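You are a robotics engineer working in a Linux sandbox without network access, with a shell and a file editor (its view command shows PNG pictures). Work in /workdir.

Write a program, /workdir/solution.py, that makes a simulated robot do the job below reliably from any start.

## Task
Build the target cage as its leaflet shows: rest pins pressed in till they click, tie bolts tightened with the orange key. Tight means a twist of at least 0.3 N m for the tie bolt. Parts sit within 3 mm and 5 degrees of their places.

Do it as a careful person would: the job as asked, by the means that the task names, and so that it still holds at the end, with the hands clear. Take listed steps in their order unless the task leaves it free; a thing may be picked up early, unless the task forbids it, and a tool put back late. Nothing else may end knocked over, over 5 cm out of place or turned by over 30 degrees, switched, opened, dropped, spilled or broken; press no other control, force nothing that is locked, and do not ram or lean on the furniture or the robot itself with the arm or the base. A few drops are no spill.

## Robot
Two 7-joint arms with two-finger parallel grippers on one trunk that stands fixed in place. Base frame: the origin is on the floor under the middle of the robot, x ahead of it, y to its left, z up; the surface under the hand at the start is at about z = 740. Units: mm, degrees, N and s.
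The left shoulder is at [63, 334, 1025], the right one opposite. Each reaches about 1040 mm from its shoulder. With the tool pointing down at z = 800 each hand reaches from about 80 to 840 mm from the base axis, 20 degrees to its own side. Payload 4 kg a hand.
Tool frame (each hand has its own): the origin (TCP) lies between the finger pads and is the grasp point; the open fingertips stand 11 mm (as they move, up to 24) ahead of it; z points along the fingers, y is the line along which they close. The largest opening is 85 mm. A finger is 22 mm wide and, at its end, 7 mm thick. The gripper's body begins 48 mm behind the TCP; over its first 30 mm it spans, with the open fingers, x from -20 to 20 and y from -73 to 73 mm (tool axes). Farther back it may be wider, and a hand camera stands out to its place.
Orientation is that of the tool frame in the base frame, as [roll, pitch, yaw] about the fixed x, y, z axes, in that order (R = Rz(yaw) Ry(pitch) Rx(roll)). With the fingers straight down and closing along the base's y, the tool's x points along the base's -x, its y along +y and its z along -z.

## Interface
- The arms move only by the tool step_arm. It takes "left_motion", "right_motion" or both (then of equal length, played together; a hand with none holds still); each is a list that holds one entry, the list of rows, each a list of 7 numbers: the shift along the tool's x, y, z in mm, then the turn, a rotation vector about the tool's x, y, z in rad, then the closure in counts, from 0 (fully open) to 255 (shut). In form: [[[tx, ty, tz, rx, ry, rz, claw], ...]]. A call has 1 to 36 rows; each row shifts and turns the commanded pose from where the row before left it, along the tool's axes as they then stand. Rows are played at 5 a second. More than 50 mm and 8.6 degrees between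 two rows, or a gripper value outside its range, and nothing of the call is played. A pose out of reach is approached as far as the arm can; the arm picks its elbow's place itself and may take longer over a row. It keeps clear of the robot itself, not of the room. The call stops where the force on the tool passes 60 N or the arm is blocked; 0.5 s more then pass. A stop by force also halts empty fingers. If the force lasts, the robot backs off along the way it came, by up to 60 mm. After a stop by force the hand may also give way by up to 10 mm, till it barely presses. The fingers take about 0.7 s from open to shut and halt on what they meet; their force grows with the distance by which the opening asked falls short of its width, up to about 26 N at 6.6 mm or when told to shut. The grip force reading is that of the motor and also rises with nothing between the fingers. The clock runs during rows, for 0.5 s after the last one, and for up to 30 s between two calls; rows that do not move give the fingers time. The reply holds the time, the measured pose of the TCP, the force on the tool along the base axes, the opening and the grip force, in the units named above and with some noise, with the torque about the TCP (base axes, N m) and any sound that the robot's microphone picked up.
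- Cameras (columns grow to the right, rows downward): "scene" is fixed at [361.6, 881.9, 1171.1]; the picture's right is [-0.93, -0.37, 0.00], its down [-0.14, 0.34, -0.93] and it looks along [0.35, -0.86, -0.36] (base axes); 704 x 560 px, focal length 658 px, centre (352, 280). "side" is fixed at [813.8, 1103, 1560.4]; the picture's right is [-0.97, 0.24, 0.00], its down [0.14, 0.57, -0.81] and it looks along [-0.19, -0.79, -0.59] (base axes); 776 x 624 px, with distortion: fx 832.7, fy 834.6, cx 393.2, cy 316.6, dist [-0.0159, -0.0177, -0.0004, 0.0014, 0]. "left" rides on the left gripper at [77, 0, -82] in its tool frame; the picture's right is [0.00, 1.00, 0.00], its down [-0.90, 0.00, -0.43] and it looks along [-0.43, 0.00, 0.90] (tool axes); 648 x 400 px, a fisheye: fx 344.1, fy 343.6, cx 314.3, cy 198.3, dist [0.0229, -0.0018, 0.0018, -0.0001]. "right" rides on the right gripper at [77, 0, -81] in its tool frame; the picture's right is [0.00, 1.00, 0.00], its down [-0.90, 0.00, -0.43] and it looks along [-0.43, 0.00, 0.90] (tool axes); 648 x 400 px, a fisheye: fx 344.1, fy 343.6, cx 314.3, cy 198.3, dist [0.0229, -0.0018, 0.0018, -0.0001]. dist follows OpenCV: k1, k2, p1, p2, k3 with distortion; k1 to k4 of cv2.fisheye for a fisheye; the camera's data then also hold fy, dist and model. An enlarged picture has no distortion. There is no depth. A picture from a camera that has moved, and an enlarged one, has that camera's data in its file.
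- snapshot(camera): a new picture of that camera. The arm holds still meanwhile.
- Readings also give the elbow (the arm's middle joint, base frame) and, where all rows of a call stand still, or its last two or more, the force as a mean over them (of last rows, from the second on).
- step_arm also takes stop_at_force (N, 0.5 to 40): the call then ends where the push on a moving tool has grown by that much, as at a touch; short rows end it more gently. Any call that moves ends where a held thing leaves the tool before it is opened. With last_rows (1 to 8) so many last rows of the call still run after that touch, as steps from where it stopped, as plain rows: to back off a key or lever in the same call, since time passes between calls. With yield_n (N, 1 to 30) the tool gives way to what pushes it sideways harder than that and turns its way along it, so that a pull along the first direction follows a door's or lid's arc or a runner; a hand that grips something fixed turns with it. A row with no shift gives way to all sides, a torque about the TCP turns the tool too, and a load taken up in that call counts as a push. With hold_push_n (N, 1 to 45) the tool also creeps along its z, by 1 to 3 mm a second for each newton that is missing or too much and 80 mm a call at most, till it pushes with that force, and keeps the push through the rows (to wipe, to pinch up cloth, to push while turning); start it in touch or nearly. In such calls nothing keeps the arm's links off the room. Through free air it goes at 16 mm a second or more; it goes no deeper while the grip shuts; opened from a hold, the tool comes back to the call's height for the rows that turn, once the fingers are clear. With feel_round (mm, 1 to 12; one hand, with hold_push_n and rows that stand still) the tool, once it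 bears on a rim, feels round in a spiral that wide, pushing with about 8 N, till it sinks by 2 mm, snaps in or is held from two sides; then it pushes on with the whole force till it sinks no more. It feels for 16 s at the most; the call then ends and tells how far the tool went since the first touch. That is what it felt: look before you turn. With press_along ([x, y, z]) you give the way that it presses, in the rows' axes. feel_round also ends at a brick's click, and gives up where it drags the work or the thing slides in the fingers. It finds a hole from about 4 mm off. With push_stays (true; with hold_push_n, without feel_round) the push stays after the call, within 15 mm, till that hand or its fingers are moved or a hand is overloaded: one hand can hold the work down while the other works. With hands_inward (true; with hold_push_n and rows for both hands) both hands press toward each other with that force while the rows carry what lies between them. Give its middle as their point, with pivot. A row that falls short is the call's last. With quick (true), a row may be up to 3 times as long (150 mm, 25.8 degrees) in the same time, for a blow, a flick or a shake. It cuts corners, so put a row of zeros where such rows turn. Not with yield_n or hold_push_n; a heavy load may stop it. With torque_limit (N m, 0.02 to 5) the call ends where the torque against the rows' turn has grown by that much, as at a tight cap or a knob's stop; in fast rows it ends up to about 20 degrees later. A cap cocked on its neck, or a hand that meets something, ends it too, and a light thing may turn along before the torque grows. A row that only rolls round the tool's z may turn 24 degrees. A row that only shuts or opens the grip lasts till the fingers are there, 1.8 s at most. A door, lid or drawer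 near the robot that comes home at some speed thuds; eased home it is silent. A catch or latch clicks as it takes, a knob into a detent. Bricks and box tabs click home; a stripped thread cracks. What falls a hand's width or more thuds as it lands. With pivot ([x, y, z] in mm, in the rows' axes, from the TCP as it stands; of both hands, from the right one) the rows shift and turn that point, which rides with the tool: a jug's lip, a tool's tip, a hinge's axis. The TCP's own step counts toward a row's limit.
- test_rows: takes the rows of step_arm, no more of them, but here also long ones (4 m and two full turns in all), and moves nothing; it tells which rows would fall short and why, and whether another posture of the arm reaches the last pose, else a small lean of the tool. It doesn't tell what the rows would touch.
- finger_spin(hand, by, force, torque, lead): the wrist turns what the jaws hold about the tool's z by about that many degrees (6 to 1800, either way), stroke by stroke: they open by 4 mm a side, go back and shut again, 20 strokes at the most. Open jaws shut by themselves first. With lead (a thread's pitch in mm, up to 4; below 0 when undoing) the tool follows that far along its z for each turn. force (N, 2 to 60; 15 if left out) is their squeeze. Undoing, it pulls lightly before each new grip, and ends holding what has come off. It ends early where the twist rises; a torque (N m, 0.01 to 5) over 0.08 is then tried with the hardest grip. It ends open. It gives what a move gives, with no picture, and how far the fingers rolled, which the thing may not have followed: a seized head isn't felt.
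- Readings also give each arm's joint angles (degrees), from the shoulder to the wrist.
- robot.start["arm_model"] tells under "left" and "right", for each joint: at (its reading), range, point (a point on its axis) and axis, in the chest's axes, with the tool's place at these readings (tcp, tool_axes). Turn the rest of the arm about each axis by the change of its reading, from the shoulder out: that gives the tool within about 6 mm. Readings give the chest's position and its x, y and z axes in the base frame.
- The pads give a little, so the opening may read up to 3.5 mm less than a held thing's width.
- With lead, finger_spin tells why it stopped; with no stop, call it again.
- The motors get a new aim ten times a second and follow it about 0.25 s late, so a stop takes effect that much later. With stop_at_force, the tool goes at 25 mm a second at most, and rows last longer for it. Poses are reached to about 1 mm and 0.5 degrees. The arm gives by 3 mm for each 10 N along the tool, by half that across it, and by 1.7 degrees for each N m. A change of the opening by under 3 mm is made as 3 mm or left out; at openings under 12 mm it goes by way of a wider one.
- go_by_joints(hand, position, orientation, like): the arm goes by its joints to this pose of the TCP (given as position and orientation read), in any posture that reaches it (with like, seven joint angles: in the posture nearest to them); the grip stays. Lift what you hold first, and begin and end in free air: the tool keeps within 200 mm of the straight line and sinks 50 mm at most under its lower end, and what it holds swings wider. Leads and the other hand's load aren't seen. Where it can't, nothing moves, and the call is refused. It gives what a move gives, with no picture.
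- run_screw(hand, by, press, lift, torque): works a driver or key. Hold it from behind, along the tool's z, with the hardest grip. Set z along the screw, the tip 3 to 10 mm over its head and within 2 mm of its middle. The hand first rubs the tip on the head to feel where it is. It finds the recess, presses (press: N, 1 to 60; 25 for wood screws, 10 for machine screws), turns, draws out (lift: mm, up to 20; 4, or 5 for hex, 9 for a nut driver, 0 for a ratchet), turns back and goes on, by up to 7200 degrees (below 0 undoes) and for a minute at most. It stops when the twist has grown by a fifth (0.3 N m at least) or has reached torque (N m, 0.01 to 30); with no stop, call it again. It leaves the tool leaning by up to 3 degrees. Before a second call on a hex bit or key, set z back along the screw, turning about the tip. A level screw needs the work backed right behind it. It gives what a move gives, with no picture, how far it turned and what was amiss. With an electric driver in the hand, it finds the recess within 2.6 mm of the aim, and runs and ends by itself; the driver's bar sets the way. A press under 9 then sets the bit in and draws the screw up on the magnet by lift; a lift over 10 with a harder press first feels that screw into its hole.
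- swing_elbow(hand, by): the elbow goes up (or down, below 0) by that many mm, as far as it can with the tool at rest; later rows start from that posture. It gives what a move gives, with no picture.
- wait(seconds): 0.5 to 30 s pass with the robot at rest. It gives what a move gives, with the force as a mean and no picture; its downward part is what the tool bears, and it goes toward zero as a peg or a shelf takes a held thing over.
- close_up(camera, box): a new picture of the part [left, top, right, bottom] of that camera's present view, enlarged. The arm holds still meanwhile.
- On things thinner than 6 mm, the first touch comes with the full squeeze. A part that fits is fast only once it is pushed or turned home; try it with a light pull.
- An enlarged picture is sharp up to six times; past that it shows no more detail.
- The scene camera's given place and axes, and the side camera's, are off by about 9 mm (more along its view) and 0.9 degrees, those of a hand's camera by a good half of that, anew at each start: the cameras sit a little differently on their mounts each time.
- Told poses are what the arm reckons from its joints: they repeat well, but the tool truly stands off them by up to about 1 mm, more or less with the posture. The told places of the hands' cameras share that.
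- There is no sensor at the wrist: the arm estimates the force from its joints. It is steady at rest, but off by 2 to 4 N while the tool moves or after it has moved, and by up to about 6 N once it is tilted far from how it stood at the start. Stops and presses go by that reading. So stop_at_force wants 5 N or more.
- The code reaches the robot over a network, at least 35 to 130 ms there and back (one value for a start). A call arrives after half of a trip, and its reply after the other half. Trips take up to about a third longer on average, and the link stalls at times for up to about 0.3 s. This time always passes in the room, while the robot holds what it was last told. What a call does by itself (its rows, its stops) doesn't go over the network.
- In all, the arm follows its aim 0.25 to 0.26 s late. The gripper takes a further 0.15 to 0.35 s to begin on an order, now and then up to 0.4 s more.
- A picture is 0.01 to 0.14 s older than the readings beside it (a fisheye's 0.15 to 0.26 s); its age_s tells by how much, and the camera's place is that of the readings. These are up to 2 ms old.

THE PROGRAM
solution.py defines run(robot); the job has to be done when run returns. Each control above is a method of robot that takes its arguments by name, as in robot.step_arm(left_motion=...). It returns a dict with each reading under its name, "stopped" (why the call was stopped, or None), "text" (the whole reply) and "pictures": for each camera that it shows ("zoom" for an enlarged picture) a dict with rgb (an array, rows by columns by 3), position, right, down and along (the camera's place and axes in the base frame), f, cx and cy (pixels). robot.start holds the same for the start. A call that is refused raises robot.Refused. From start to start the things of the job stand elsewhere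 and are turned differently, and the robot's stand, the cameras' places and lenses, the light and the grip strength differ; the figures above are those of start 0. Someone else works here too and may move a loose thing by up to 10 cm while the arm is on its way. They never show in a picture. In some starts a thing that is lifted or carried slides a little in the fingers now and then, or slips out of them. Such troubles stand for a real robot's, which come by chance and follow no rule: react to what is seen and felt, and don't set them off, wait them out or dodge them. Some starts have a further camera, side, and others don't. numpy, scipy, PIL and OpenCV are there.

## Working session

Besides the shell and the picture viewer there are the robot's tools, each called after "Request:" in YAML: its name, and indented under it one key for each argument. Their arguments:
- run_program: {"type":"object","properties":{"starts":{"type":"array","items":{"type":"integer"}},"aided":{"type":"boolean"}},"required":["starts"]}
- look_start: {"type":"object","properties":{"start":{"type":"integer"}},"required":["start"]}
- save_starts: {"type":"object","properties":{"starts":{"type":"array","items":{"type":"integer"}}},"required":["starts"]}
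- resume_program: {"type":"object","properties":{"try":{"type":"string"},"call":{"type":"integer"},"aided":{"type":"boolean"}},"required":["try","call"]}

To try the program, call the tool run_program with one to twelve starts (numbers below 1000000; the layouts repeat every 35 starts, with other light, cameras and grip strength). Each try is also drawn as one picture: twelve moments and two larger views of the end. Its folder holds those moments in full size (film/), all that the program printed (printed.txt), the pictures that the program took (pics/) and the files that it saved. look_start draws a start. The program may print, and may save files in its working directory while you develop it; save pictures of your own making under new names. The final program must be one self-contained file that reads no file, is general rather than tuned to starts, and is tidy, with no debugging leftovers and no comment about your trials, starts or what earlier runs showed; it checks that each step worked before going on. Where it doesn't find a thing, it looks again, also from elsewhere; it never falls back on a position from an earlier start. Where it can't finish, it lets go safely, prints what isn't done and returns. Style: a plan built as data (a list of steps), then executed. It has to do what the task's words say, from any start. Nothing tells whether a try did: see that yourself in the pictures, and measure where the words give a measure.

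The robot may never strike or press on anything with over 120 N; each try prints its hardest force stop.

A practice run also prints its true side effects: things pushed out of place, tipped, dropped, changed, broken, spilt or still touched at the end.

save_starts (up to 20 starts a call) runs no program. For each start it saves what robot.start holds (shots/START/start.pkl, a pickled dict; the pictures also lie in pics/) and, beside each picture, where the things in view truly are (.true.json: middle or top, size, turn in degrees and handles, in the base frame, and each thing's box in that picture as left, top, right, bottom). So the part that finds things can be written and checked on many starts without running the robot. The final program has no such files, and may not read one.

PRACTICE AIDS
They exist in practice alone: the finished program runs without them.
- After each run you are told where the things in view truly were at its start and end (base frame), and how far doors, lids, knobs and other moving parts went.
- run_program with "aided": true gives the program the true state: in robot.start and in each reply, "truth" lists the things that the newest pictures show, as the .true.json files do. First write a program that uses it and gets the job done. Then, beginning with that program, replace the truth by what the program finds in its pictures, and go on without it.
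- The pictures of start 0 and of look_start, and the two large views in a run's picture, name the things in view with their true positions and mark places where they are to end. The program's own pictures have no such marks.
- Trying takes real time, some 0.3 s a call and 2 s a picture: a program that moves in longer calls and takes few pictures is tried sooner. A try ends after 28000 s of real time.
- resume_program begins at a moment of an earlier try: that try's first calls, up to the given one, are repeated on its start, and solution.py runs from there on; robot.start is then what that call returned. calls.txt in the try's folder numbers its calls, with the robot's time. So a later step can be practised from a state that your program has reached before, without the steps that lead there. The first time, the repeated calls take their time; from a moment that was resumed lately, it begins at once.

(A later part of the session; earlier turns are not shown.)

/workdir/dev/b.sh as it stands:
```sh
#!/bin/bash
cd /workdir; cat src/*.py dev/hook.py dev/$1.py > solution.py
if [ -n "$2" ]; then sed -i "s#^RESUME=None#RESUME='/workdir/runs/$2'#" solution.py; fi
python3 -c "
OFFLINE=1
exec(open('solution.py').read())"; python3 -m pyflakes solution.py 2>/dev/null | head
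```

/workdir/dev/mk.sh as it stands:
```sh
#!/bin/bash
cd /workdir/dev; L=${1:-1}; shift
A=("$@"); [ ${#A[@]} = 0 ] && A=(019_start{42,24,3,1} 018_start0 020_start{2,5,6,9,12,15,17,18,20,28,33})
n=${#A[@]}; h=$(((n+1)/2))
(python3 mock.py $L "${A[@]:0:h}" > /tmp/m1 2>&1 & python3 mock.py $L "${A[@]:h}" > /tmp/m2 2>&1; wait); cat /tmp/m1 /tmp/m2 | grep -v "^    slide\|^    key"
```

```bash
cd /workdir; cat src/l_tightening.py dev/hook.py dev/e9.py
```

```text
# ---------------------------------------------------------------- tightening

KEY_TIP = np.array([0.0, 0.0, -KEY_LENGTH])
KEY_STRAIN = 0.72       # the most at which an arm can still turn the key plumb
KEY_TURNS = (0, 30, -45)     # from straight ahead, for one try after another
THREAD_PITCH = 1.25
TIGHT, FIRM = 0.36, 0.5     # N m: the least twist that counts, with a margin for the reading, and the twist aimed at
KEY_STIFFNESS, KEY_PLAY = 0.18, 6.0     # N m a degree; degrees


def key_strains(arm, tops):
    """How hard it is for the arm to hold the key plumb on bolt heads at these points."""
    ahead = level(azimuth(tops - arm.shoulder))
    tools = np.zeros((*tops.shape[:-1], 4, 4))
    tools[..., :3, 0], tools[..., :3, 2], tools[..., :3, 3] = ahead, -UP, tops + UP * (KEY_LENGTH + 14)
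    return arm.strain(tools)


def rolled(arm, angle):
    """The arm's aim, turned about the shaft of the key that it holds."""
    tip = pose(carry(arm.held, KEY_TIP))
    return arm.aim @ tip @ turn("z", angle) @ inverse(tip)


def sweep(start, goal):
    """The poses through which the plate slides."""
    twist = twist_between(start, goal)
    count = int(max(distance(start, goal) / 5, np.degrees(abs(twist[5])))) + 2
    return np.array([twisted(start, s * twist) for s in np.linspace(0, 1, count)])


def slides(bench, goals, home):
    """The sweeps to those of the goals that the cage can slide to without meeting anything or leaving the table."""
    plate = bench.the(PLATE)
    relief, border = bench.relief(bench.family(plate)), ConvexHull(np.vstack(bench.ground)[:, :2]).equations
    for goal in goals:
        if (border[:, :2] @ goal[:2, 3] + border[:, 2]).max() < -30:
            poses = sweep(plate.pose, goal)
            points = place_points(poses, PLATE.shape.skin(9.0))
            snug = np.array([min(distance(T, home), distance(T, plate.pose)) < 40 for T in poses])
            heights = np.where(snug[:, None], relief.height(points, 0), relief.height(points, 2))
            if heights[1:].max() < bench.table + 1:
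                yield poses


class Fitter(Builder):
    """Tightens the bolts; for that the cage may have to be slid nearer, and back again."""

    def key_takes(self, arm):
        """Ways for the arm to draw the key from the rack with the fingers plumb."""
        key = self.bench.the(KEY)
        places = [(key.holder, key.local)]
        return list(itertools.islice(moves(self.bench, [(arm, 0.0)], key, places, tilts=[0.0]), 4))

    def key_is_home(self):
        return self.bench.the(KEY).holder is self.bench.the(RACK)

    def stow_key(self):
        key, places = self.bench.the(KEY), free_holes(self.bench, KEY)
        if self.active.load is key:
            return self.put(self.active, places)
        found = self.move_toward(key, places) or self.clear_round(key.pose[None, :3, 3], [key])
        if found is None:
            raise Trouble("there is no way to bring the key to the rack")
        return self.carry_out(*found)

    def hold_for_slide(self, poses):
        """A move that takes the cage by a bar and follows the plate through these poses; None if there is none."""
        steps, options = poses[np.linspace(0, len(poses) - 1, 9).astype(int)] @ inverse(poses[0]), []
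        surroundings = self.relief(self.bench.family(self.bench.the(PLATE)))
        for bar in self.bench.all(LONG_BAR) + self.bench.all(SHORT_BAR):
            relief = self.relief([bar])
            for hold, take, _ in ways_to_take(bar.kind, bar.pose):
                room = room_cost(relief, take, hold.grip.width, TAKE_PLAY) + 3 * hold.grip.cost + 2 * (bar.kind is SHORT_BAR)
                if np.isfinite(room) and surroundings.gap(place_points(steps @ take, hand_points(40)), 1).min() > 0:
                    options += [Move(cost + room + posture_costs(arm, steps @ take, 50).max(), arm, bar, hold, take, None,
                                     steps[-1] @ take, hold.grip.width + TAKE_PLAY) for arm, cost in self.arm_costs()]
        for move in sorted((move for move in options if np.isfinite(move.cost)), key=lambda move: move.cost)[:12]:
            hover, onward = hover_over(move.thing.kind, move.thing.pose, move.take), [*(steps @ move.take), raised(move.put, 50)]
            if not self.is_bad(move) and self.can_reach(move.arm, hover, move.opening, onward):
                return move
        return None

    def slide_cage(self, goals):
        """Slides the cage over the table to the first of the goals that it can."""
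        plate = self.bench.the(PLATE)
        for poses in itertools.islice(slides(self.bench, goals, self.home), 0, 40, 4):
            if move := self.hold_for_slide(poses):
                break
        else:
            raise Trouble("there is no way to slide the cage")
        arm, bar, start = move.arm, move.thing, plate.pose
        if DEBUG: DEBUG("slide", arm.name, bar.kind.name, move.hold.grip.point, move.hold.tilt, move.cost, twist_between(start, poses[-1]) * (1, 1, 1, 57.3, 57.3, 57.3))
        if self.grasp(move):
            before, arm.load = arm.tool, None
            if arm.play(list(poses @ inverse(start) @ arm.aim), stop_at_force=PUSH_LIMIT):
                arm.play([arm.aim] * 2)
            if DEBUG: DEBUG("slid", arm.force, arm.reading["stopped"], twist_between(arm.aim, arm.tool) * (1, 1, 1, 57.3, 57.3, 57.3))
            moved = arm.tool @ inverse(before) @ start
            plate.pose, arm.load = upright((*moved[:2, 3], start[2, 3]), yaw_of(moved)), bar
            self.focus = plate.pose[:3, 3]
            arm.play([arm.tool])
            self.let_go(arm)
            check_fixture(self.bench, plate, [arm.look()])
            self.study(arm, around(bar.kind, bar.pose), plate, None)

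    def bring_near(self, bolt, arms):
        """Slides the cage to where one of the arms reaches this bolt, and as many of the other slack ones as may be."""
        plate = self.bench.the(PLATE)
        ways = list(itertools.product(np.arange(0.0, 360, 8), np.arange(15.0, 300, 15), range(-45, 46, 15)))
        goals = np.array([shifted(plate.pose, level(angle) * length) @ turn("z", spin) for angle, length, spin in ways])
        tops = place_points(goals, np.array([other.local[:3, 3] for other in [bolt, *self.bench.all(BOLT)] if not other.tight]))
        strains = np.array([key_strains(arm, tops) for arm in arms]).reshape(len(arms), *tops.shape[:2])
        costs = np.sum(5 * (strains > KEY_STRAIN - 0.1), 2) + 3 * np.minimum(strains, 1).max(2) ** 2
        costs = np.where(strains[..., 0] < KEY_STRAIN - 0.06, costs, np.inf).min(0, initial=np.inf)
        costs += [length / 80 + abs(spin) / 30 for _, length, spin in ways]
        self.slide_cage(goals[np.argsort(costs)[:np.isfinite(costs).sum()]])

    def cage_is_home(self):
        return not differ(self.bench.the(PLATE).pose, self.home, 20, 8)

    def slide_cage_home(self):
        plate = self.bench.the(PLATE)
        goals = [shifted(self.home, level(angle) * length) for length in (0, 4, 8, 12) for angle in np.arange(0.0, 360, 45)]
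        goals += [shifted(T, level(angle) * length) for T in sweep(self.home, plate.pose)[:-8:4]
                  for length in (0, 15, 30) for angle in np.arange(0.0, 360, 45)]
        self.slide_cage(goals)

    def is_tight(self, seat):
        bolt = self.bench.occupant(self.bench.the(PLATE), seat)
        return bolt is not None and bolt.tight

    def tighten(self, seat):
        """One more move toward having the bolt in this seat tight."""
        bolt, key = self.bench.occupant(self.bench.the(PLATE), seat), self.bench.the(KEY)
        top = bolt.pose[None, :3, 3]
        if self.active.load is key and key_strains(self.active, top)[0] < KEY_STRAIN:
            return self.turn_key(self.active, bolt)
        if not self.key_is_home():
            return self.stow_key()
        takes = {arm: ways for arm in self.usable if (ways := self.key_takes(arm))}
        slack = np.array([other.pose[:3, 3] for other in self.bench.all(BOLT) if not other.tight])
        for arm in sorted(takes, key=lambda arm: np.minimum(key_strains(arm, slack), 2).sum()):
            if key_strains(arm, top)[0] < KEY_STRAIN - 0.02:
                self.call_on(arm)
                if arm.is_wound:
                    self.unwind(arm)
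                if move := next(filter(self.can_do, takes[arm]), None):
                    return self.take(move)
        return self.bring_near(bolt, list(takes))

    def set_key(self, arm, bolt):
        """Brings the key's tip just over the bolt's head. False if the key sits askew in the fingers."""
        def over(top, height):
            tool = tool_pose((0, 0, 0), azimuth(top - arm.shoulder) + KEY_TURNS[bolt.misses % len(KEY_TURNS)])
            return shifted(tool, top + UP * height - carry(tool @ arm.held, KEY_TIP))

        if arm.is_flipped:
            self.unwind(arm)
        self.focus = bolt.pose[:3, 3]
        sight = over(self.focus, 14)
        if distance(sight, arm.aim) < 25:
            arm.rise(max(0.0, sight[2, 3] - arm.aim[2, 3]))
            arm.glide(between(arm.aim, sight, 45, 8, arm.heading(arm.aim, present=True), arm.heading(sight)))
        else:
            self.go(arm, sight)
        points = np.vstack([around(KEY, arm.tool @ arm.held), self.focus + 20 * level(np.arange(0.0, 360, 45))])
        views, seen = self.study(arm, points, bolt.holder, bolt)
        fit = fit_shape(BOLT.shape, seen @ bolt.local, views[:1], spread(1.5, 0.7, 0.5, 5), 3.0, self.bench.screens([bolt]))
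        if DEBUG: DEBUG("bolt", fit.merit, fit.count, fit.pose[:3, 3] - (seen @ bolt.local)[:3, 3], "tip", carry(arm.held, KEY_TIP), off_plumb(arm.held))
        if np.linalg.norm(carry(arm.held, KEY_TIP)[:2]) > 4 or off_plumb(arm.held) > 4:
            return False
        arm.glide(between(arm.aim, over((fit.pose if fit.merit > 0.3 else seen @ bolt.local)[:3, 3], 6)))
        return True

    def try_bolt(self, arm):
        """With the key in the bolt's head: turns on in small steps, as far as the grip allows; gives the twist borne."""
        arm.creep(raised(arm.aim, -10), TOUCH)
        opening, twists = arm.opening, [0.0] * 4
        for _ in range(25):
            arm.play([rolled(arm, 2.0)])
            twists.append(arm.twist)
            if DEBUG: DEBUG("roll", arm.twist, arm.opening - opening, arm.force, twist_between(arm.aim, arm.tool)[[2, 5]] * (1, 57.3), arm.reading[arm.name + "_joint angles"][6], arm.reading["stopped"] or "", arm.heard)
            if np.mean(twists[-2:]) > FIRM or arm.opening > opening + 1.5 or arm.reading["stopped"]:
                borne = np.mean(twists[-2:])
                break
        else:
            borne = np.mean(twists[-5:])
        wound_up = max(borne, twists[-1], 0) / KEY_STIFFNESS + 2.6 * max(arm.opening - opening - 0.3, 0)
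        arm.play([rolled(arm, -share * (wound_up + KEY_PLAY / 2)) for share in (0.5, 1.0)])
        return borne

    def draw_key(self, arm, bolt):
        """Out of the bolt's head, rocking it so that it can't bind; a look then shows whether the cage has stayed down."""
        start = arm.aim
        for middle in (0, -2.5, 2.5):
            arm.glide([raised(rolled(arm, middle + 2 * (-1) ** (k // 2)), 0.5 * k + 0.1 * max(k - 10, 0) ** 2) for k in range(18)])
            with contextlib.suppress(Trouble):
                return self.study(arm, around(KEY, arm.tool @ arm.held), bolt.holder, bolt)
            arm.creep(start, TOUCH)
        raise Trouble("the key does not come out of the bolt")

    def turn_key(self, arm, bolt):
        if not self.set_key(arm, bolt):
            return self.stow_key()
        reply = arm.take_reading(self.robot.run_screw(hand=arm.name, by=1500, press=10, lift=5, torque=0.45), 1.0)
        if DEBUG: DEBUG("screw", reply["text"].replace("\n", " | "))
        if not arm.holds():
            raise Trouble("the key has left the fingers")
        sunk = reply.get("turned", 0) / 360 * THREAD_PITCH
        bolt.local = raised(bolt.local, -min(sunk, bolt.local[2, 3] - BOLT_SEATS[0][2, 3] + BOLT_TRAVEL))
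        if reply["stopped"] and "no recess" not in reply["stopped"]:
            bolt.tight = self.try_bolt(arm) > TIGHT
            return self.draw_key(arm, bolt)
        arm.rise(12, 4)
        bolt.misses += bool(reply["stopped"])
        if reply["stopped"] and bolt.misses % len(KEY_TURNS) == 0:
            raise Trouble("the key does not find the bolt's recess")

import pickle as _pk, time as _tm, io as _io
_T0=_tm.time()
def _f(a,n=1): return np.round(np.asarray(a,float),n).tolist()
_LOG=open('log.txt','w') if 'OFFLINE' not in globals() else None
_ST=dict(calls=0,t=0,views=[])
def say(*a,loud=False):
    s=f'[{_tm.time()-_T0:4.0f}|{_tm.process_time():4.0f}|t{_ST["t"]:.0f}|c{_ST["calls"]}|v{len(_ST["views"])-1}] '+' '.join(str(x) for x in a)
    if _LOG: _LOG.write(s+'\n'); _LOG.flush()
    if loud or not _LOG: print(s,flush=True)
_B=[]
def _dbg(k,*a):
    if k=='seat':
        arm,c,T,d=a; say('seat',arm.name,_f(c[:3,3]),_f(np.degrees(twist_between(np.eye(4),c)[3:]),2),'plate',_f(T[:3,3]),_f(yaw_of(T)),_f(lean(T),2),'off',_f(arm.offset),_f(d))
    elif k=='sight': a[0].merit<.9 and say('sight %.2f'%a[0].merit,a[0].count,_f(a[0].pose[:3,3]))
    elif k=='step': _ST['b']=None; _B[:]=[a[1]]; dump(a[1],f'ck{_ST["calls"]}.pkl'); say('STEP',a[0])
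    elif k=='ck': dump(_B[0],f'ck{_ST["calls"]}.pkl'); say('CK')
    elif k=='check' and a[2]>.7: pass
    elif k=='trouble':
        say('TROUBLE',a[0]); _B.append(1)
        _ST['troubles']=_ST.get('troubles',0)+1
        if _ST['troubles']>MAXT: raise Trouble('dev stop')
    elif isinstance(k,str):
        if len(a)>2 and isinstance(a[-2],Shape):
            sh,T=a[-2:]; a=a[:-2]; n=len(_ST['views'])-1
            if k!='holder': _ST.setdefault('fits',[]).append((n-(k=='inspect' and _ST.get('two',0)==n),k,a[0],T))
            else: _ST['two']=n; _ST.setdefault('fits',[]).append((n,k,(a[0],[(x.name,l) for x,l in _B[0].bench.contents(_B[0].bench.the(_KINDS[a[0]]))]),T))
            c=carry(T,(sh.hull.max(0)+sh.hull.min(0))/2 if k!='holder' else (0,0,-7)); tr=[t for t in _ST.get('truth',[]) if np.linalg.norm(t['centre']-c)<25]
            if tr:
                t=min(tr,key=lambda t:np.linalg.norm(t['centre']-c)); a=(*a,'| err',_f(c-t['centre']),t['yaw'],t['tilt'])
        say(k,*[_f(x,2) if isinstance(x,(np.ndarray,float,np.floating)) else x for x in a])
DEBUG=_dbg
_look=Arm.look
def look(self,points=None):
    v=_look(self,points); _ST['views'].append((self.name,v.pose,v.screens[0][1],self.opening,_ST['calls'])); return v
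Arm.look=look
_review=review
def review(bench,views,outward,thorough):
    _review(bench,views,outward,thorough); say('review',len(views),thorough,{k.name:bench.missing(k) for k in (RACK,LEAFLET,STAND,*PARTS) if bench.missing(k)})
_KINDS={k.name:k for k in (PLATE,RACK,STAND,TRAY,LEAFLET,UNSEEN,*PARTS)}
class _Spy:
    def __init__(s,r): s._r=r; s.start=r.start; s.Refused=r.Refused
    def __getattr__(s,n):
        f=getattr(s._r,n)
        def g(*a,**k):
            _ST['calls']+=1; r=f(*a,**k); _ST['t']=r.get('t',_ST['t'])
            if r.get('truth'): _ST['truth']=r['truth']['things'] if isinstance(r['truth'],dict) else r['truth']
            if r.get('heard') or (r.get('stopped') and 'stop_at_force' not in k): say('  !',n,r.get('heard'),r.get('stopped'))
            if n=='test_rows' and 'every row is in reach' not in r['text']: say('  test_rows:',r['text'][:130].replace('\n',' | '))
            return r
        return g
class _P(_pk.Pickler):
    def persistent_id(s,o):
        if isinstance(o,Kind): return ('kind',o.name)
        if isinstance(o,_Spy): return ('robot',)
        if isinstance(o,View): return ('view',{k:v for k,v in o.__dict__.items() if k in('pose','focal','centre','lens','size')})
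        if isinstance(o,Thing) : return ('thing',id(o),o.__dict__) if id(o) not in s.seen and not s.seen.add(id(o)) else ('thing',id(o),None)
        if isinstance(o,(Arm,Bench)): return ('obj',type(o).__name__,id(o),o.__dict__ if id(o) not in s.seen and not s.seen.add(id(o)) else None)
def dump(b,name):
    for a in b.arms: a.reading={k:v for k,v in a.reading.items() if k!='pictures'}
    with open(name,'wb') as f: p=_P(f); p.seen=set(); p.dump(({k:v for k,v in b.__dict__.items() if k not in('efforts','seats')},_ST))
def restore(name,robot,cls):
    objs={}
    class U(_pk.Unpickler):
        def persistent_load(s,i):
            if i[0]=='kind': return _KINDS[i[1]]
            if i[0]=='robot': return robot
            if i[0]=='view': v=View.__new__(View); v.__dict__.update(i[1]); v.screens=[]; return v
            c,k,d=(Thing,i[1],i[2]) if i[0]=='thing' else (globals()[i[1]],i[2],i[3])
            o=objs.setdefault(k,c.__new__(c))
            if d is not None: o.__dict__.update(d)
            return o
    d,st=U(open(name,'rb')).load(); b=cls.__new__(cls); b.__dict__.update(d); b.efforts={}; b.__dict__.pop('seats',0); _ST.update(st); return b
def run(robot):
    robot=_Spy(robot)
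    b=restore(RESUME,robot,Fitter) if RESUME else Fitter(robot)
    if RESUME: _ST['troubles']=0
    try:
        if not RESUME: b.survey()
        execute(b,make_plan(b))
        b.withdraw()
    except Trouble as t: say('GIVE UP',t,loud=True)
    finally: dump(b,'bench.pkl'); say('end',loud=True)
RESUME=None
MAXT=6
```

```bash
cd /workdir; cat src/i_looking.py src/g_search.py
```

```text
# ---------------------------------------------------------------- moving about and looking

# Spots to look at, from the plate's middle (outward, left), with the hand's turn from outward and its tilt.
SURVEY = [(-170, -130, 0, 25), (-20, -190, -45, 25), (30, -20, 0, 50), (-20, -20, 70, 45), (-130, 30, 55, 20),
          (-190, 190, 0, 25), (-10, 130, -70, 45), (110, 230, 0, 45), (-10, 260, 45, 25), (-100, 90, -50, 15)]
WIDER_SURVEY = [(160, 300, 25, 55), (-120, 300, -60, 35), (60, 140, 30, 35), (-250, 60, 0, 10), (-200, -220, 50, 35),
                (60, -250, 10, 50), (90, 20, -45, 40), (-60, 420, 0, 35), (170, 420, -20, 50), (-80, -330, -20, 30)]
# Views of the plate by which a camera is seated: the turns and tilts that will do for each.
FAR_SIGHTS = [((-80, -60, -40), (25, 15, 35)), ((-30, -10), (35, 25)), ((0, 15, -15), (55, 48)), ((30, 10, -10), (0, 10, 20)),
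              ((80, 60, 40), (25, 15, 35))]
CLOSE_SIGHTS = [((-85, -65, -45, -25), (20, 30, 10)), ((0, 15, -15), (50, 40)), ((85, 65, 45, 25), (20, 30, 10))]
LOWEST_TRAVEL = 68.0


class Lookout:
    """Moves the arms through free air and keeps the bench up to date with what their cameras show."""

    def __init__(self, robot):
        self.robot, self.bench = robot, Bench()
        self.arms = [Arm(robot, "right"), Arm(robot, "left")]
        self.usable, self.active, self.home = self.arms, None, None

    def relief(self, without=()):
        """With room for the things that are still to be found."""
        return self.bench.relief(without, [Thing(UNSEEN, self.bench_frame())] * bool(self.lacking()))

    def bench_frame(self):
        """On the table where the plate first stood, x pointing away from the robot."""
        return upright((*self.home[:2, 3], self.bench.table), azimuth(self.home[:3, 3]))

    def way_to(self, arm, goal, opening):
        points = hand_points(max(opening, arm.opening), min(opening, arm.opening))
        if arm.load:
            points = np.vstack([points, carry(arm.held, arm.load.kind.shape.skin(7.0))])
        way = route(arm, arm.aim, goal, self.relief([arm.load]), points, self.bench.table + LOWEST_TRAVEL)
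        return way and way[1]

    def call_on(self, arm):
        if self.active is not arm:
            self.park(next(other for other in self.arms if other is not arm))
            self.active = arm

    def can_reach(self, arm, goal, opening, onward=()):
        """The way to the goal, if the arm can follow it and then the onward poses; it unwinds the arm if that helps."""
        if not self.way_to(arm, goal, opening):
            return None
        self.call_on(arm)
        for last_try in (not arm.is_wound, True):
            way = self.way_to(arm, goal, opening)
            if way and arm.can_follow([*way, *onward]):
                return way
            if last_try:
                return None
            self.unwind(arm)

    def travel(self, arm, goal, opening=None):
        """Goes there over all things, with the other arm out of the way; False if the arm can't."""
        way = self.can_reach(arm, goal, arm.opening if opening is None else opening)
        if not way:
            return False
        if not arm.glide(way, opening) and (arm.reading["stopped"] or distance(arm.aim, goal) > 25 or
                                            not arm.glide(between(arm.aim, goal, 10, 3))):
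            raise Trouble(f"the {arm.name} arm did not get through: {arm.reading['stopped'] or 'it fell short'}")
        return True

    def park(self, arm):
        if not arm.is_resting:
            way = self.way_to(arm, arm.rest, arm.opening)
            if not (way and arm.can_follow(way) and arm.glide(way)):
                self.unwind(arm)
        if not arm.is_resting:
            raise Trouble(f"the {arm.name} arm finds no way back to its resting place")

    def unwind(self, arm):
        """Back to the resting pose and the easy posture by the joints, from high up."""
        height = self.bench.table + 330 - arm.aim[2, 3]
        if height > 15:
            inward = level(azimuth(arm.shoulder - arm.aim[:3, 3]))
            low = raised(arm.aim, min(height, 100))
            ways = [between(arm.aim, low) + between(low, shifted(arm.aim, UP * height + inward * pull)) for pull in (0, 80, 160)]
            arm.glide(next(filter(arm.can_follow, ways), ways[-1]))
        if DEBUG: DEBUG("unwind", arm.name, arm.reading[arm.name + "_joint angles"], arm.aim[:3, 3])
        for outward in (None, 10, 60):
            if outward is not None:
                arm.swing_to(tool_pose(arm.shoulder + level(arm.side * outward) * 400 + UP * 130, arm.side * outward))
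            if arm.swing_to(arm.rest):
                break
            if DEBUG: DEBUG("no swing", outward)

    def watch(self, arms, point, turns, tilts, span, points=None, screens=()):
        """(arm, view) of the point by the first of the arms that gets to see it; None if none does."""
        for arm in arms:
            for goal in itertools.islice(vantages(arm, point, turns, tilts, span, self.relief(), screens), 5):
                if self.travel(arm, goal, WIDE_OPEN):
                    return arm, arm.look(points)
        return None

    def watch_spots(self, spots):
        """(arm, view) for each spot that can be seen; the arm that is out goes first."""
        points = [carry(self.bench_frame(), (x, y, 20)) for x, y, _, _ in spots]
        orders = [sorted(self.usable, key=lambda arm: np.linalg.norm(point - arm.shoulder) + arm.side * (60 - y))
                  for point, (_, y, _, _) in zip(points, spots)]
        seen = []
        for arms, point, (_, _, by, tilt) in sorted(zip(orders, points, spots), key=lambda job: job[0][0] is not self.active):
            seen.append(self.watch(arms, point, (by, 0.7 * by, 0.4 * by), (tilt, tilt + 10, tilt + 20), 320))
        return [sight for sight in seen if sight]

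    def find_plate(self):
        """Roughly, from the pictures at the start, else from where the arms can look."""
        def views():
            pictures = self.robot.start["pictures"]
            yield from (View(pictures[name]) for name in ("right", "left", "side", "scene") if name in pictures)
            for arm, heading in itertools.product(self.arms, (0, -40, 40)):
                arm.glide(between(arm.aim, tool_pose(arm.shoulder + level(heading) * 430 + UP * 90, heading, 20)))
                yield arm.look()

        for view in views():
            T = find_fixture(self.bench, PLATE, [view], pose((550, -100, 0)), (450, 750), range(0, 360, 5), slack=5)
            if T is not None:
                self.home = self.bench.add(PLATE, T).pose
                self.usable = [arm for arm in self.arms if np.linalg.norm((T[:3, 3] - arm.shoulder)[:2]) < 900]
                return
        raise Trouble("the base plate is not to be seen")

    def sight_plate(self, arm, turns, tilts, span):
        """(view, fit) of the bare plate, or None."""
        plate = self.bench.the(PLATE)
        yaws = yaw_of(plate.pose) + np.arange(-44, 45, 4)
        sight = self.watch([arm], plate.pose[:3, 3], turns, tilts, span, carry(plate.pose, 1.15 * PLATE.shape.hull))
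        if sight is None:
            return None
        view, screens = sight[1], self.bench.screens([plate])
        T = find_fixture(self.bench, PLATE, [view], plate.pose, (170, 130), yaws, slack=4)
        if T is not None:
            fit = fit_shape(PLATE.shape, T, [view], spread(6, 10, 1, 3), 6.0, screens)
            fit = fit_shape(PLATE.shape, fit.pose, [view], spread(10, 10, 2, 5), 2.0, screens)
            if DEBUG: DEBUG("sight", fit)
            if fit.merit > 0.7 and fit.count > 150:
                return view, fit
        T = find_fixture(self.bench, PLATE, [arm.look()], plate.pose, (260, 220), yaws, slack=4)
        plate.pose = plate.pose if T is None else T
        return None

    def seat_camera(self, arm, sights, span):
        """Works out how the arm's camera sits; gives the plate's pose as this arm finds it, or None."""
        sightings = []
        for _ in range(2):
            sightings += filter(None, [self.sight_plate(arm, turns, tilts, span) for turns, tilts in sights])
            while len(sightings) > len(sights) // 2 + 0.5:
                correction, mounting, T, discords = seat_camera(sightings, arm.mounting)
                if DEBUG: DEBUG("seat", arm, correction, T, discords)
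                if max(discords) < 8:
                    arm.mount, arm.mounting = arm.mount @ correction, mounting
                    return T
                del sightings[int(np.argmax(discords))]
        return None

    def seat_cameras(self, sights, span):
        """Seats the cameras and makes the arms agree on the plate's place; gives the arms for which that worked."""
        plate, seated = self.bench.the(PLATE), []
        for arm in sorted(self.usable, key=lambda arm: arm is not self.active):
            T = self.seat_camera(arm, sights, span)
            if T is None:
                continue
            if seated and distance(plate.pose, T) < 6:
                arm.shift_frame(plate.pose[:3, 3] - T[:3, 3])
            else:
                plate.pose, self.bench.table = upright(T[:3, 3], yaw_of(T)), T[2, 3] - PLATE_THICKNESS
            seated.append(arm)
        return seated

    def survey(self):
        """Finds all things, and how the cameras sit on the hands."""
        self.find_plate()
        for arm in self.arms:
            self.unwind(arm)
        self.usable = self.seat_cameras(FAR_SIGHTS, 300)
        if not self.usable:
            raise Trouble("no camera gets a good view of the plate")
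        views = [view for _, view in self.watch_spots(SURVEY)]
        self.search(views, WIDER_SURVEY)
        self.seat_cameras(CLOSE_SIGHTS, 185)
        self.home = self.bench.the(PLATE).pose
        self.bench.ground = [carry(thing.pose, thing.kind.shape.hull) for thing in self.bench.things
                             if thing.kind in (PLATE, RACK, STAND, LONG_BAR, SHORT_BAR)]

    def lacking(self):
        return [kind for kind in (RACK, LEAFLET, *PARTS) if self.bench.missing(kind)]

    def search(self, views, spots, point=None):
        """Goes over the views, and then over more and more of the spots, till nothing is missing.

        The spots near the point come first; without one, those near where the missing thing belongs.
        """
        review(self.bench, views, self.bench_frame(), False)
        if self.lacking():
            review(self.bench, views, self.bench_frame(), True)
        while self.lacking() and spots:
            keepers = [thing for thing in self.bench.all(RACK) + self.bench.all(STAND) if self.lacking()[0] in dict(thing.kind.holes)]
            near = point if point is not None else (keepers[0].pose if keepers else self.home)[:3, 3]
            near = carry(inverse(self.bench_frame()), near)[:2]
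            spots = sorted(spots, key=lambda spot: np.linalg.norm(spot[:2] - near))
            views, spots = views + [view for _, view in self.watch_spots(spots[:4])], spots[4:]
            review(self.bench, views, self.bench_frame(), True)
        if self.lacking():
            raise Trouble("not to be found: " + ", ".join(kind.name for kind in self.lacking()))

    def look_again(self, point):
        """After a surprise: looks round the point, and farther if anything is missing then."""
        arms = sorted(self.usable, key=lambda arm: arm is not self.active)
        x, y, _ = carry(inverse(self.bench_frame()), point)
        point = carry(self.bench_frame(), (min(x, 110), y, 25))
        sights = [self.watch(arms, point, (by, 0.6 * by, 0.3 * by), (tilt, tilt + 12, tilt + 24), 280)
                  for by, tilt in ((-65, 35), (0, 45), (0, 10), (65, 35))]
        self.search([view for _, view in filter(None, sights)], SURVEY + WIDER_SURVEY, point)


# ---------------------------------------------------------------- finding things in pictures

SURE = 0.66
WORK_AREA = (330, 480)


def middle_of(kind, T):
    return carry(T, kind.shape.hull.mean(0))


def lowest(kind, T):
    return carry(T, kind.shape.hull)[:, 2].min()


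def tipped(kind, T, angles):
    """T tipped by the angles, lengthwise and sideways; a post also with each of its turns."""
    frame = upright(carry(T, kind.signs[0][1].hull.mean(0)), azimuth(T[:3, 2 if off_plumb(T) > 30 else 0]))
    return [frame @ tip @ inverse(frame) @ T @ double for axis in "xy" for tip in turns(axis, angles)
            for double in (kind.doubles if kind is POST and axis == "y" else [np.eye(4)])]


def best_views(views, kind, T, screens):
    """The views that show the thing, the clearest first."""
    points = carry(T, kind.shape.point[::max(1, len(kind.shape.point) // 30)]) + UP
    clearness = []
    for view in views:
        shown = view.inside(view.project(points), 5)
        for body in [*screens, *view.screens] if shown.any() else ():
            shown &= ~hidden(*body, view.eye, points, 0)
        clearness.append((shown.mean() > 0.3) * shown.mean() ** 2 * view.focal[0] / np.linalg.norm(points[0] - view.eye))
    return [views[k] for k in np.argsort(clearness)[::-1] if clearness[k]]


def recognise(kind, guesses, views, screens, prior, reach, shape=None):
    """The best fit from any of the guesses: tried on two views, finished on three."""
    views, shape = best_views(views, kind, guesses[0], screens)[:3], shape or kind.shape
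    if not views:
        return Fit(guesses[0])
    fits = [fit_apart(shape, guess, views[:2], prior, reach, screens) for guess in guesses]
    most = max(fit.count for fit in fits) + 1
    best = max(fits, key=lambda fit: fit.merit + 0.4 * fit.count / most)
    return best if best.merit < 0.5 or len(views) < 2 else fit_apart(shape, best.pose, views, prior, 2.5, screens)


def make_out(bench, kind, guess, views, thorough):
    """The fit of a part that is about a finger's width from the guess, and may be turned or lean."""
    screens = bench.screens()
    clear = best_views(views, kind, guess, screens)[:4]
    sights = np.array([view.eye - guess[:3, 3] for view in clear])
    if not clear or angle_between(sights, sights[0]).max() < 12:
        return Fit(guess)

    def refined(T):
        return recognise(kind, [T @ double for double in kind.doubles], clear, screens, spread(3, 3, 5, 10), 3.0)

    rough = fit_shape(kind.shape, guess, clear, spread(8, 5, 10, 20), 10.0, screens, rough=True)
    fit = refined(rough.pose) if rough.support > 0.5 else Fit(guess)
    if thorough and fit.merit < SURE:
        starts = [shifted(guess, 10 * level(angle)) for angle in np.arange(0.0, 360, 60)]
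        starts += tipped(kind, guess, (-22, 22))
        near = max((fit_shape(kind.shape, T, clear[:2], spread(8, 4, 12, 15), 8.0, screens) for T in starts), key=Fit.weight)
        fit = refined(near.pose) if near.support > 0.4 else fit
    if (0.42 if thorough else SURE) < fit.merit < 0.8:
        starts = tipped(kind, fit.pose, (-24, -12, 0, 12, 24))
        starts += [raised(T, bench.table - lowest(kind, T)) for T in starts]
        near = max((fit_shape(kind.shape, T, clear[:2], spread(5, 4, 8, 10), 4.0, screens) for T in starts), key=Fit.weight)
        fit = max(fit, refined(near.pose), key=lambda fit: fit.merit)
    return fit


def assembly(kind, contents):
    """One shape for a thing and the (kind, pose) pairs that sit in it."""
    shape = Shape(play=0.9).add(kind.shape, np.eye(4))
    for other, local in contents:
        shape.add(other.shape, local)
    return shape.done()


def find_fixture(bench, kind, views, frame, halves, yaws, contents=(), slack=1.0):
    """Where a thing that lies flat on the table is; None if the views don't show it. slack widens all doubts."""
    base = pose((0, 0, bench.table - kind.shape.hull[:, 2].min()))
    signs = [(channel, sign, base @ local) for k, local in [(kind, np.eye(4)), *contents] for channel, sign in k.signs]
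    screens = bench.screens(without=bench.family(bench.the(kind)))
    chart = Chart(views, frame, halves, [body for body in screens if body[0] is not LEAFLET.shape], 3.0)
    prior = spread(8, 2 * slack, 0.3 * slack, 5)
    for _, T in chart.peaks(signs, yaws, 3):
        guesses = [T @ base @ turn("z", angle) for angle in (0, -3, 3)]
        guesses += [shifted(T @ base, unit((T @ base)[:3, 3] - views[0].eye) * far * slack)
                    for far in (-4, -2, 2, 4) if slack > 1]
        fit = recognise(kind, guesses, views, screens, prior, 6.0, assembly(kind, contents))
        if fit.merit > 0.6:
            return upright((*fit.pose[:2, 3], (fit.pose if slack > 1 else base)[2, 3]), yaw_of(fit.pose))
    return None


def find_tray(bench, views):
    """Adds the tray, if the views show it beside the stand."""
    guesses = [bench.the(STAND).pose @ half @ TRAY_BESIDE_STAND for half in turns("z", (0, 180))]
    fits = [recognise(TRAY, [guess], views, bench.screens(), spread(8, 0.3, 0.1, 3), 8.0) for guess in guesses]
    fit = max(fits, key=Fit.weight)
    if DEBUG: DEBUG("tray", fit.merit, fit.count, fit.pose[:3, 3])
    if fit.merit > 0.5:
        bench.add(TRAY, upright((*fit.pose[:2, 3], bench.table), yaw_of(fit.pose)))


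def overlaps(kind, T, things):
    """Whether the core of a part at T lies inside one of the things."""
    core = carry(T, 0.6 * kind.shape.corners[0] + 0.4 * kind.shape.middles[0])
    core = np.vstack([core, core.mean(0)])
    return any(np.mean((carry(inverse(thing.pose), core) @ planes[:, :3].T + planes[:, 3]).max(1) < 0) > 0.2
               for thing in things for planes in thing.kind.shape.solids)


def find_parts(bench, kind, views, frame, halves, thorough, shunned):
    """Adds parts of this kind that the views show and the bench lacks; thorough also tries odd places and attitudes."""
    chart = Chart(views, frame, halves, [thing.body for thing in bench.parts() + list(shunned)])
    bars = {round(thing.pose[2, 3] + BAR_HEIGHT / 2 - bench.table) for thing in bench.cage() if thing.kind is LONG_BAR}
    levels = (0, PLATE_THICKNESS, RACK_THICKNESS, *bars) if thorough else (0,)
    trials = [(attitude, z) for attitude in kind.attitudes for z in levels]
    trials += [(attitude, 0) for attitude in kind.odd_attitudes if thorough]
    candidates = []
    for attitude, z in trials:
        rest = kind.resting(attitude, bench.table + z)
        radius = max(np.linalg.norm(carry(rest, sign.hull)[:, :2], axis=1).max() for _, sign in kind.signs)
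        yaws = np.arange(0, 360 if lean(attitude) % 90 or kind is BOLT else 180, 400 / radius)
        signs = [(channel, sign, rest) for channel, sign in kind.signs]
        candidates += [(score, T @ rest) for score, T in chart.peaks(signs, yaws, 10 + 2 * bench.missing(kind))]
    failures = 0
    for score, T in sorted(candidates, key=lambda candidate: -candidate[0]):
        if not bench.missing(kind) or score < 0.15 or failures > 40:
            break
        if overlaps(kind, T, bench.parts() + bench.all(LEAFLET)):
            continue
        fit = make_out(bench, kind, T, views, thorough)
        if DEBUG: DEBUG(kind, score, T, fit)
        sunk = bench.table - lowest(kind, fit.pose)
        if fit.merit > SURE and sunk < 4 and not overlaps(kind, fit.pose, bench.things):
            bench.add(kind, raised(standing(fit.pose), sunk * (sunk > -3)))
        else:
            failures += 1


def find_in_holes(bench, holder, views):
    """Adds the missing parts that sit in the holder."""
    for kind, local in holder.kind.holes:
        T = holder.pose @ local
        if bench.missing(kind) and not overlaps(kind, T, bench.parts()):
            guesses = [T @ turn("z", angle) for angle in (range(0, 180, 30) if kind in (POST, KEY) else [0])]
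            fit = recognise(kind, guesses, views, bench.screens(), spread(2, 1.5, 2, 15), 3.0)
            if DEBUG: DEBUG(kind, 0, T, fit)
            if fit.merit > SURE - (0.05 if holder.kind is PLATE else 0.15) and distance(fit.pose, T) < 8 and abs(fit.pose[2, 3] - T[2, 3]) < 4.5:
                found = raised(fit.pose, (T - fit.pose)[2, 3] * (holder.kind is not PLATE))
                bench.add(kind, local if kind is PIN else inverse(holder.pose) @ found, holder)


def standing(T):
    """T made plumb, if it nearly is."""
    return aligned(T, UP * np.sign(T[2, 2])) if off_plumb(T) < 5 else T


def rests_on(upper, lower):
    """Whether one part of the cage is stacked over the other."""
    low, high = (carry(thing.local, thing.kind.shape.hull) for thing in (lower, upper))
    return high[:, 2].max() > low[:, 2].max() + 5 and np.all(low.min(0)[:2] < high.max(0)[:2]) and \
        np.all(high.min(0)[:2] < low.max(0)[:2])


def check_fixture(bench, thing, views):
    """Follows a fixture that was moved; False if the views should show it and don't."""
    kind, contents = thing.kind, bench.contents(thing)
    screens = bench.screens(without=bench.family(thing))
    if len(best_views(views, kind, thing.pose, screens)) < min(2, len(views)):
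        return True
    fit = recognise(kind, [thing.pose], views, screens, spread(3, 1, 0.2, 2), 4.0, assembly(kind, contents))
    found = upright((*fit.pose[:2, 3], thing.pose[2, 3]), yaw_of(fit.pose))
    if fit.merit < 0.6:
        found = find_fixture(bench, kind, views, thing.pose, (280, 280), yaw_of(thing.pose) + np.arange(-45, 46, 3), contents)
    if found is not None:
        thing.pose = found
    return found is not None


def review(bench, views, frame, thorough):
    """Brings the bench up to date with the views: follows what was moved, forgets what is gone, adds what is missing."""
    for kind, heading in ((PLATE, 0), (RACK, 0), (LEAFLET, -90), (STAND, 0)):
        if bench.the(kind):
            check_fixture(bench, bench.the(kind), views)
            continue
        yaws = yaw_of(frame) + heading + (np.arange(-180, 180, 3) if thorough else np.arange(-42, 43, 3))
        T = find_fixture(bench, kind, views, frame, WORK_AREA, yaws, kind.holes if kind is RACK else ())
        if T is not None:
            bench.add(kind, T)
    if bench.the(STAND) and not bench.the(TRAY):
        find_tray(bench, views)
    confirmed = []
    for thing in sorted(bench.parts(), key=lambda thing: -thing.pose[2, 3]):
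        screens = bench.screens([thing])
        covered = thing.seated and (thing.kind is PIN or any(rests_on(other, thing) for other in confirmed))
        if not covered and len(best_views(views, thing.kind, thing.pose, screens)) > 1:
            fit = recognise(thing.kind, [thing.pose], views, screens, spread(2, 1.5, 2, 8), 3.0)
            if DEBUG: DEBUG("check", thing.kind.name, thing.pose[:3, 3], fit.merit, distance(fit.pose, thing.pose))
            if fit.merit < SURE - 0.12 or distance(fit.pose, thing.pose) > 5:
                bench.things.remove(thing)
                continue
        confirmed += [thing] * thing.seated
    for holder in bench.all(RACK) + bench.all(STAND) + bench.all(PLATE):
        find_in_holes(bench, holder, views)
    dark = bench.all(RACK) + bench.all(TRAY)
    for kind, (care, shunned) in itertools.product(PARTS, [(False, dark), (True, dark), (True, [])][:3 if thorough else 1]):
        if bench.missing(kind):
            find_parts(bench, kind, views, frame, WORK_AREA, care, shunned)
```

```bash
cd /workdir; dev/b.sh e9; time dev/mk.sh 0 023_start69 023_start35 2>&1 | tail -20
```

```text
023_start69 ok moves 22 slides [] worst 5.5 cpu 16 slowest 4
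023_start35 ok moves 21 slides [[-106, 56, 0], [106, -56, 0]] worst 3.4 cpu 25 slowest 6
real	0m26.592s
user	0m42.744s
sys	0m0.921s
```

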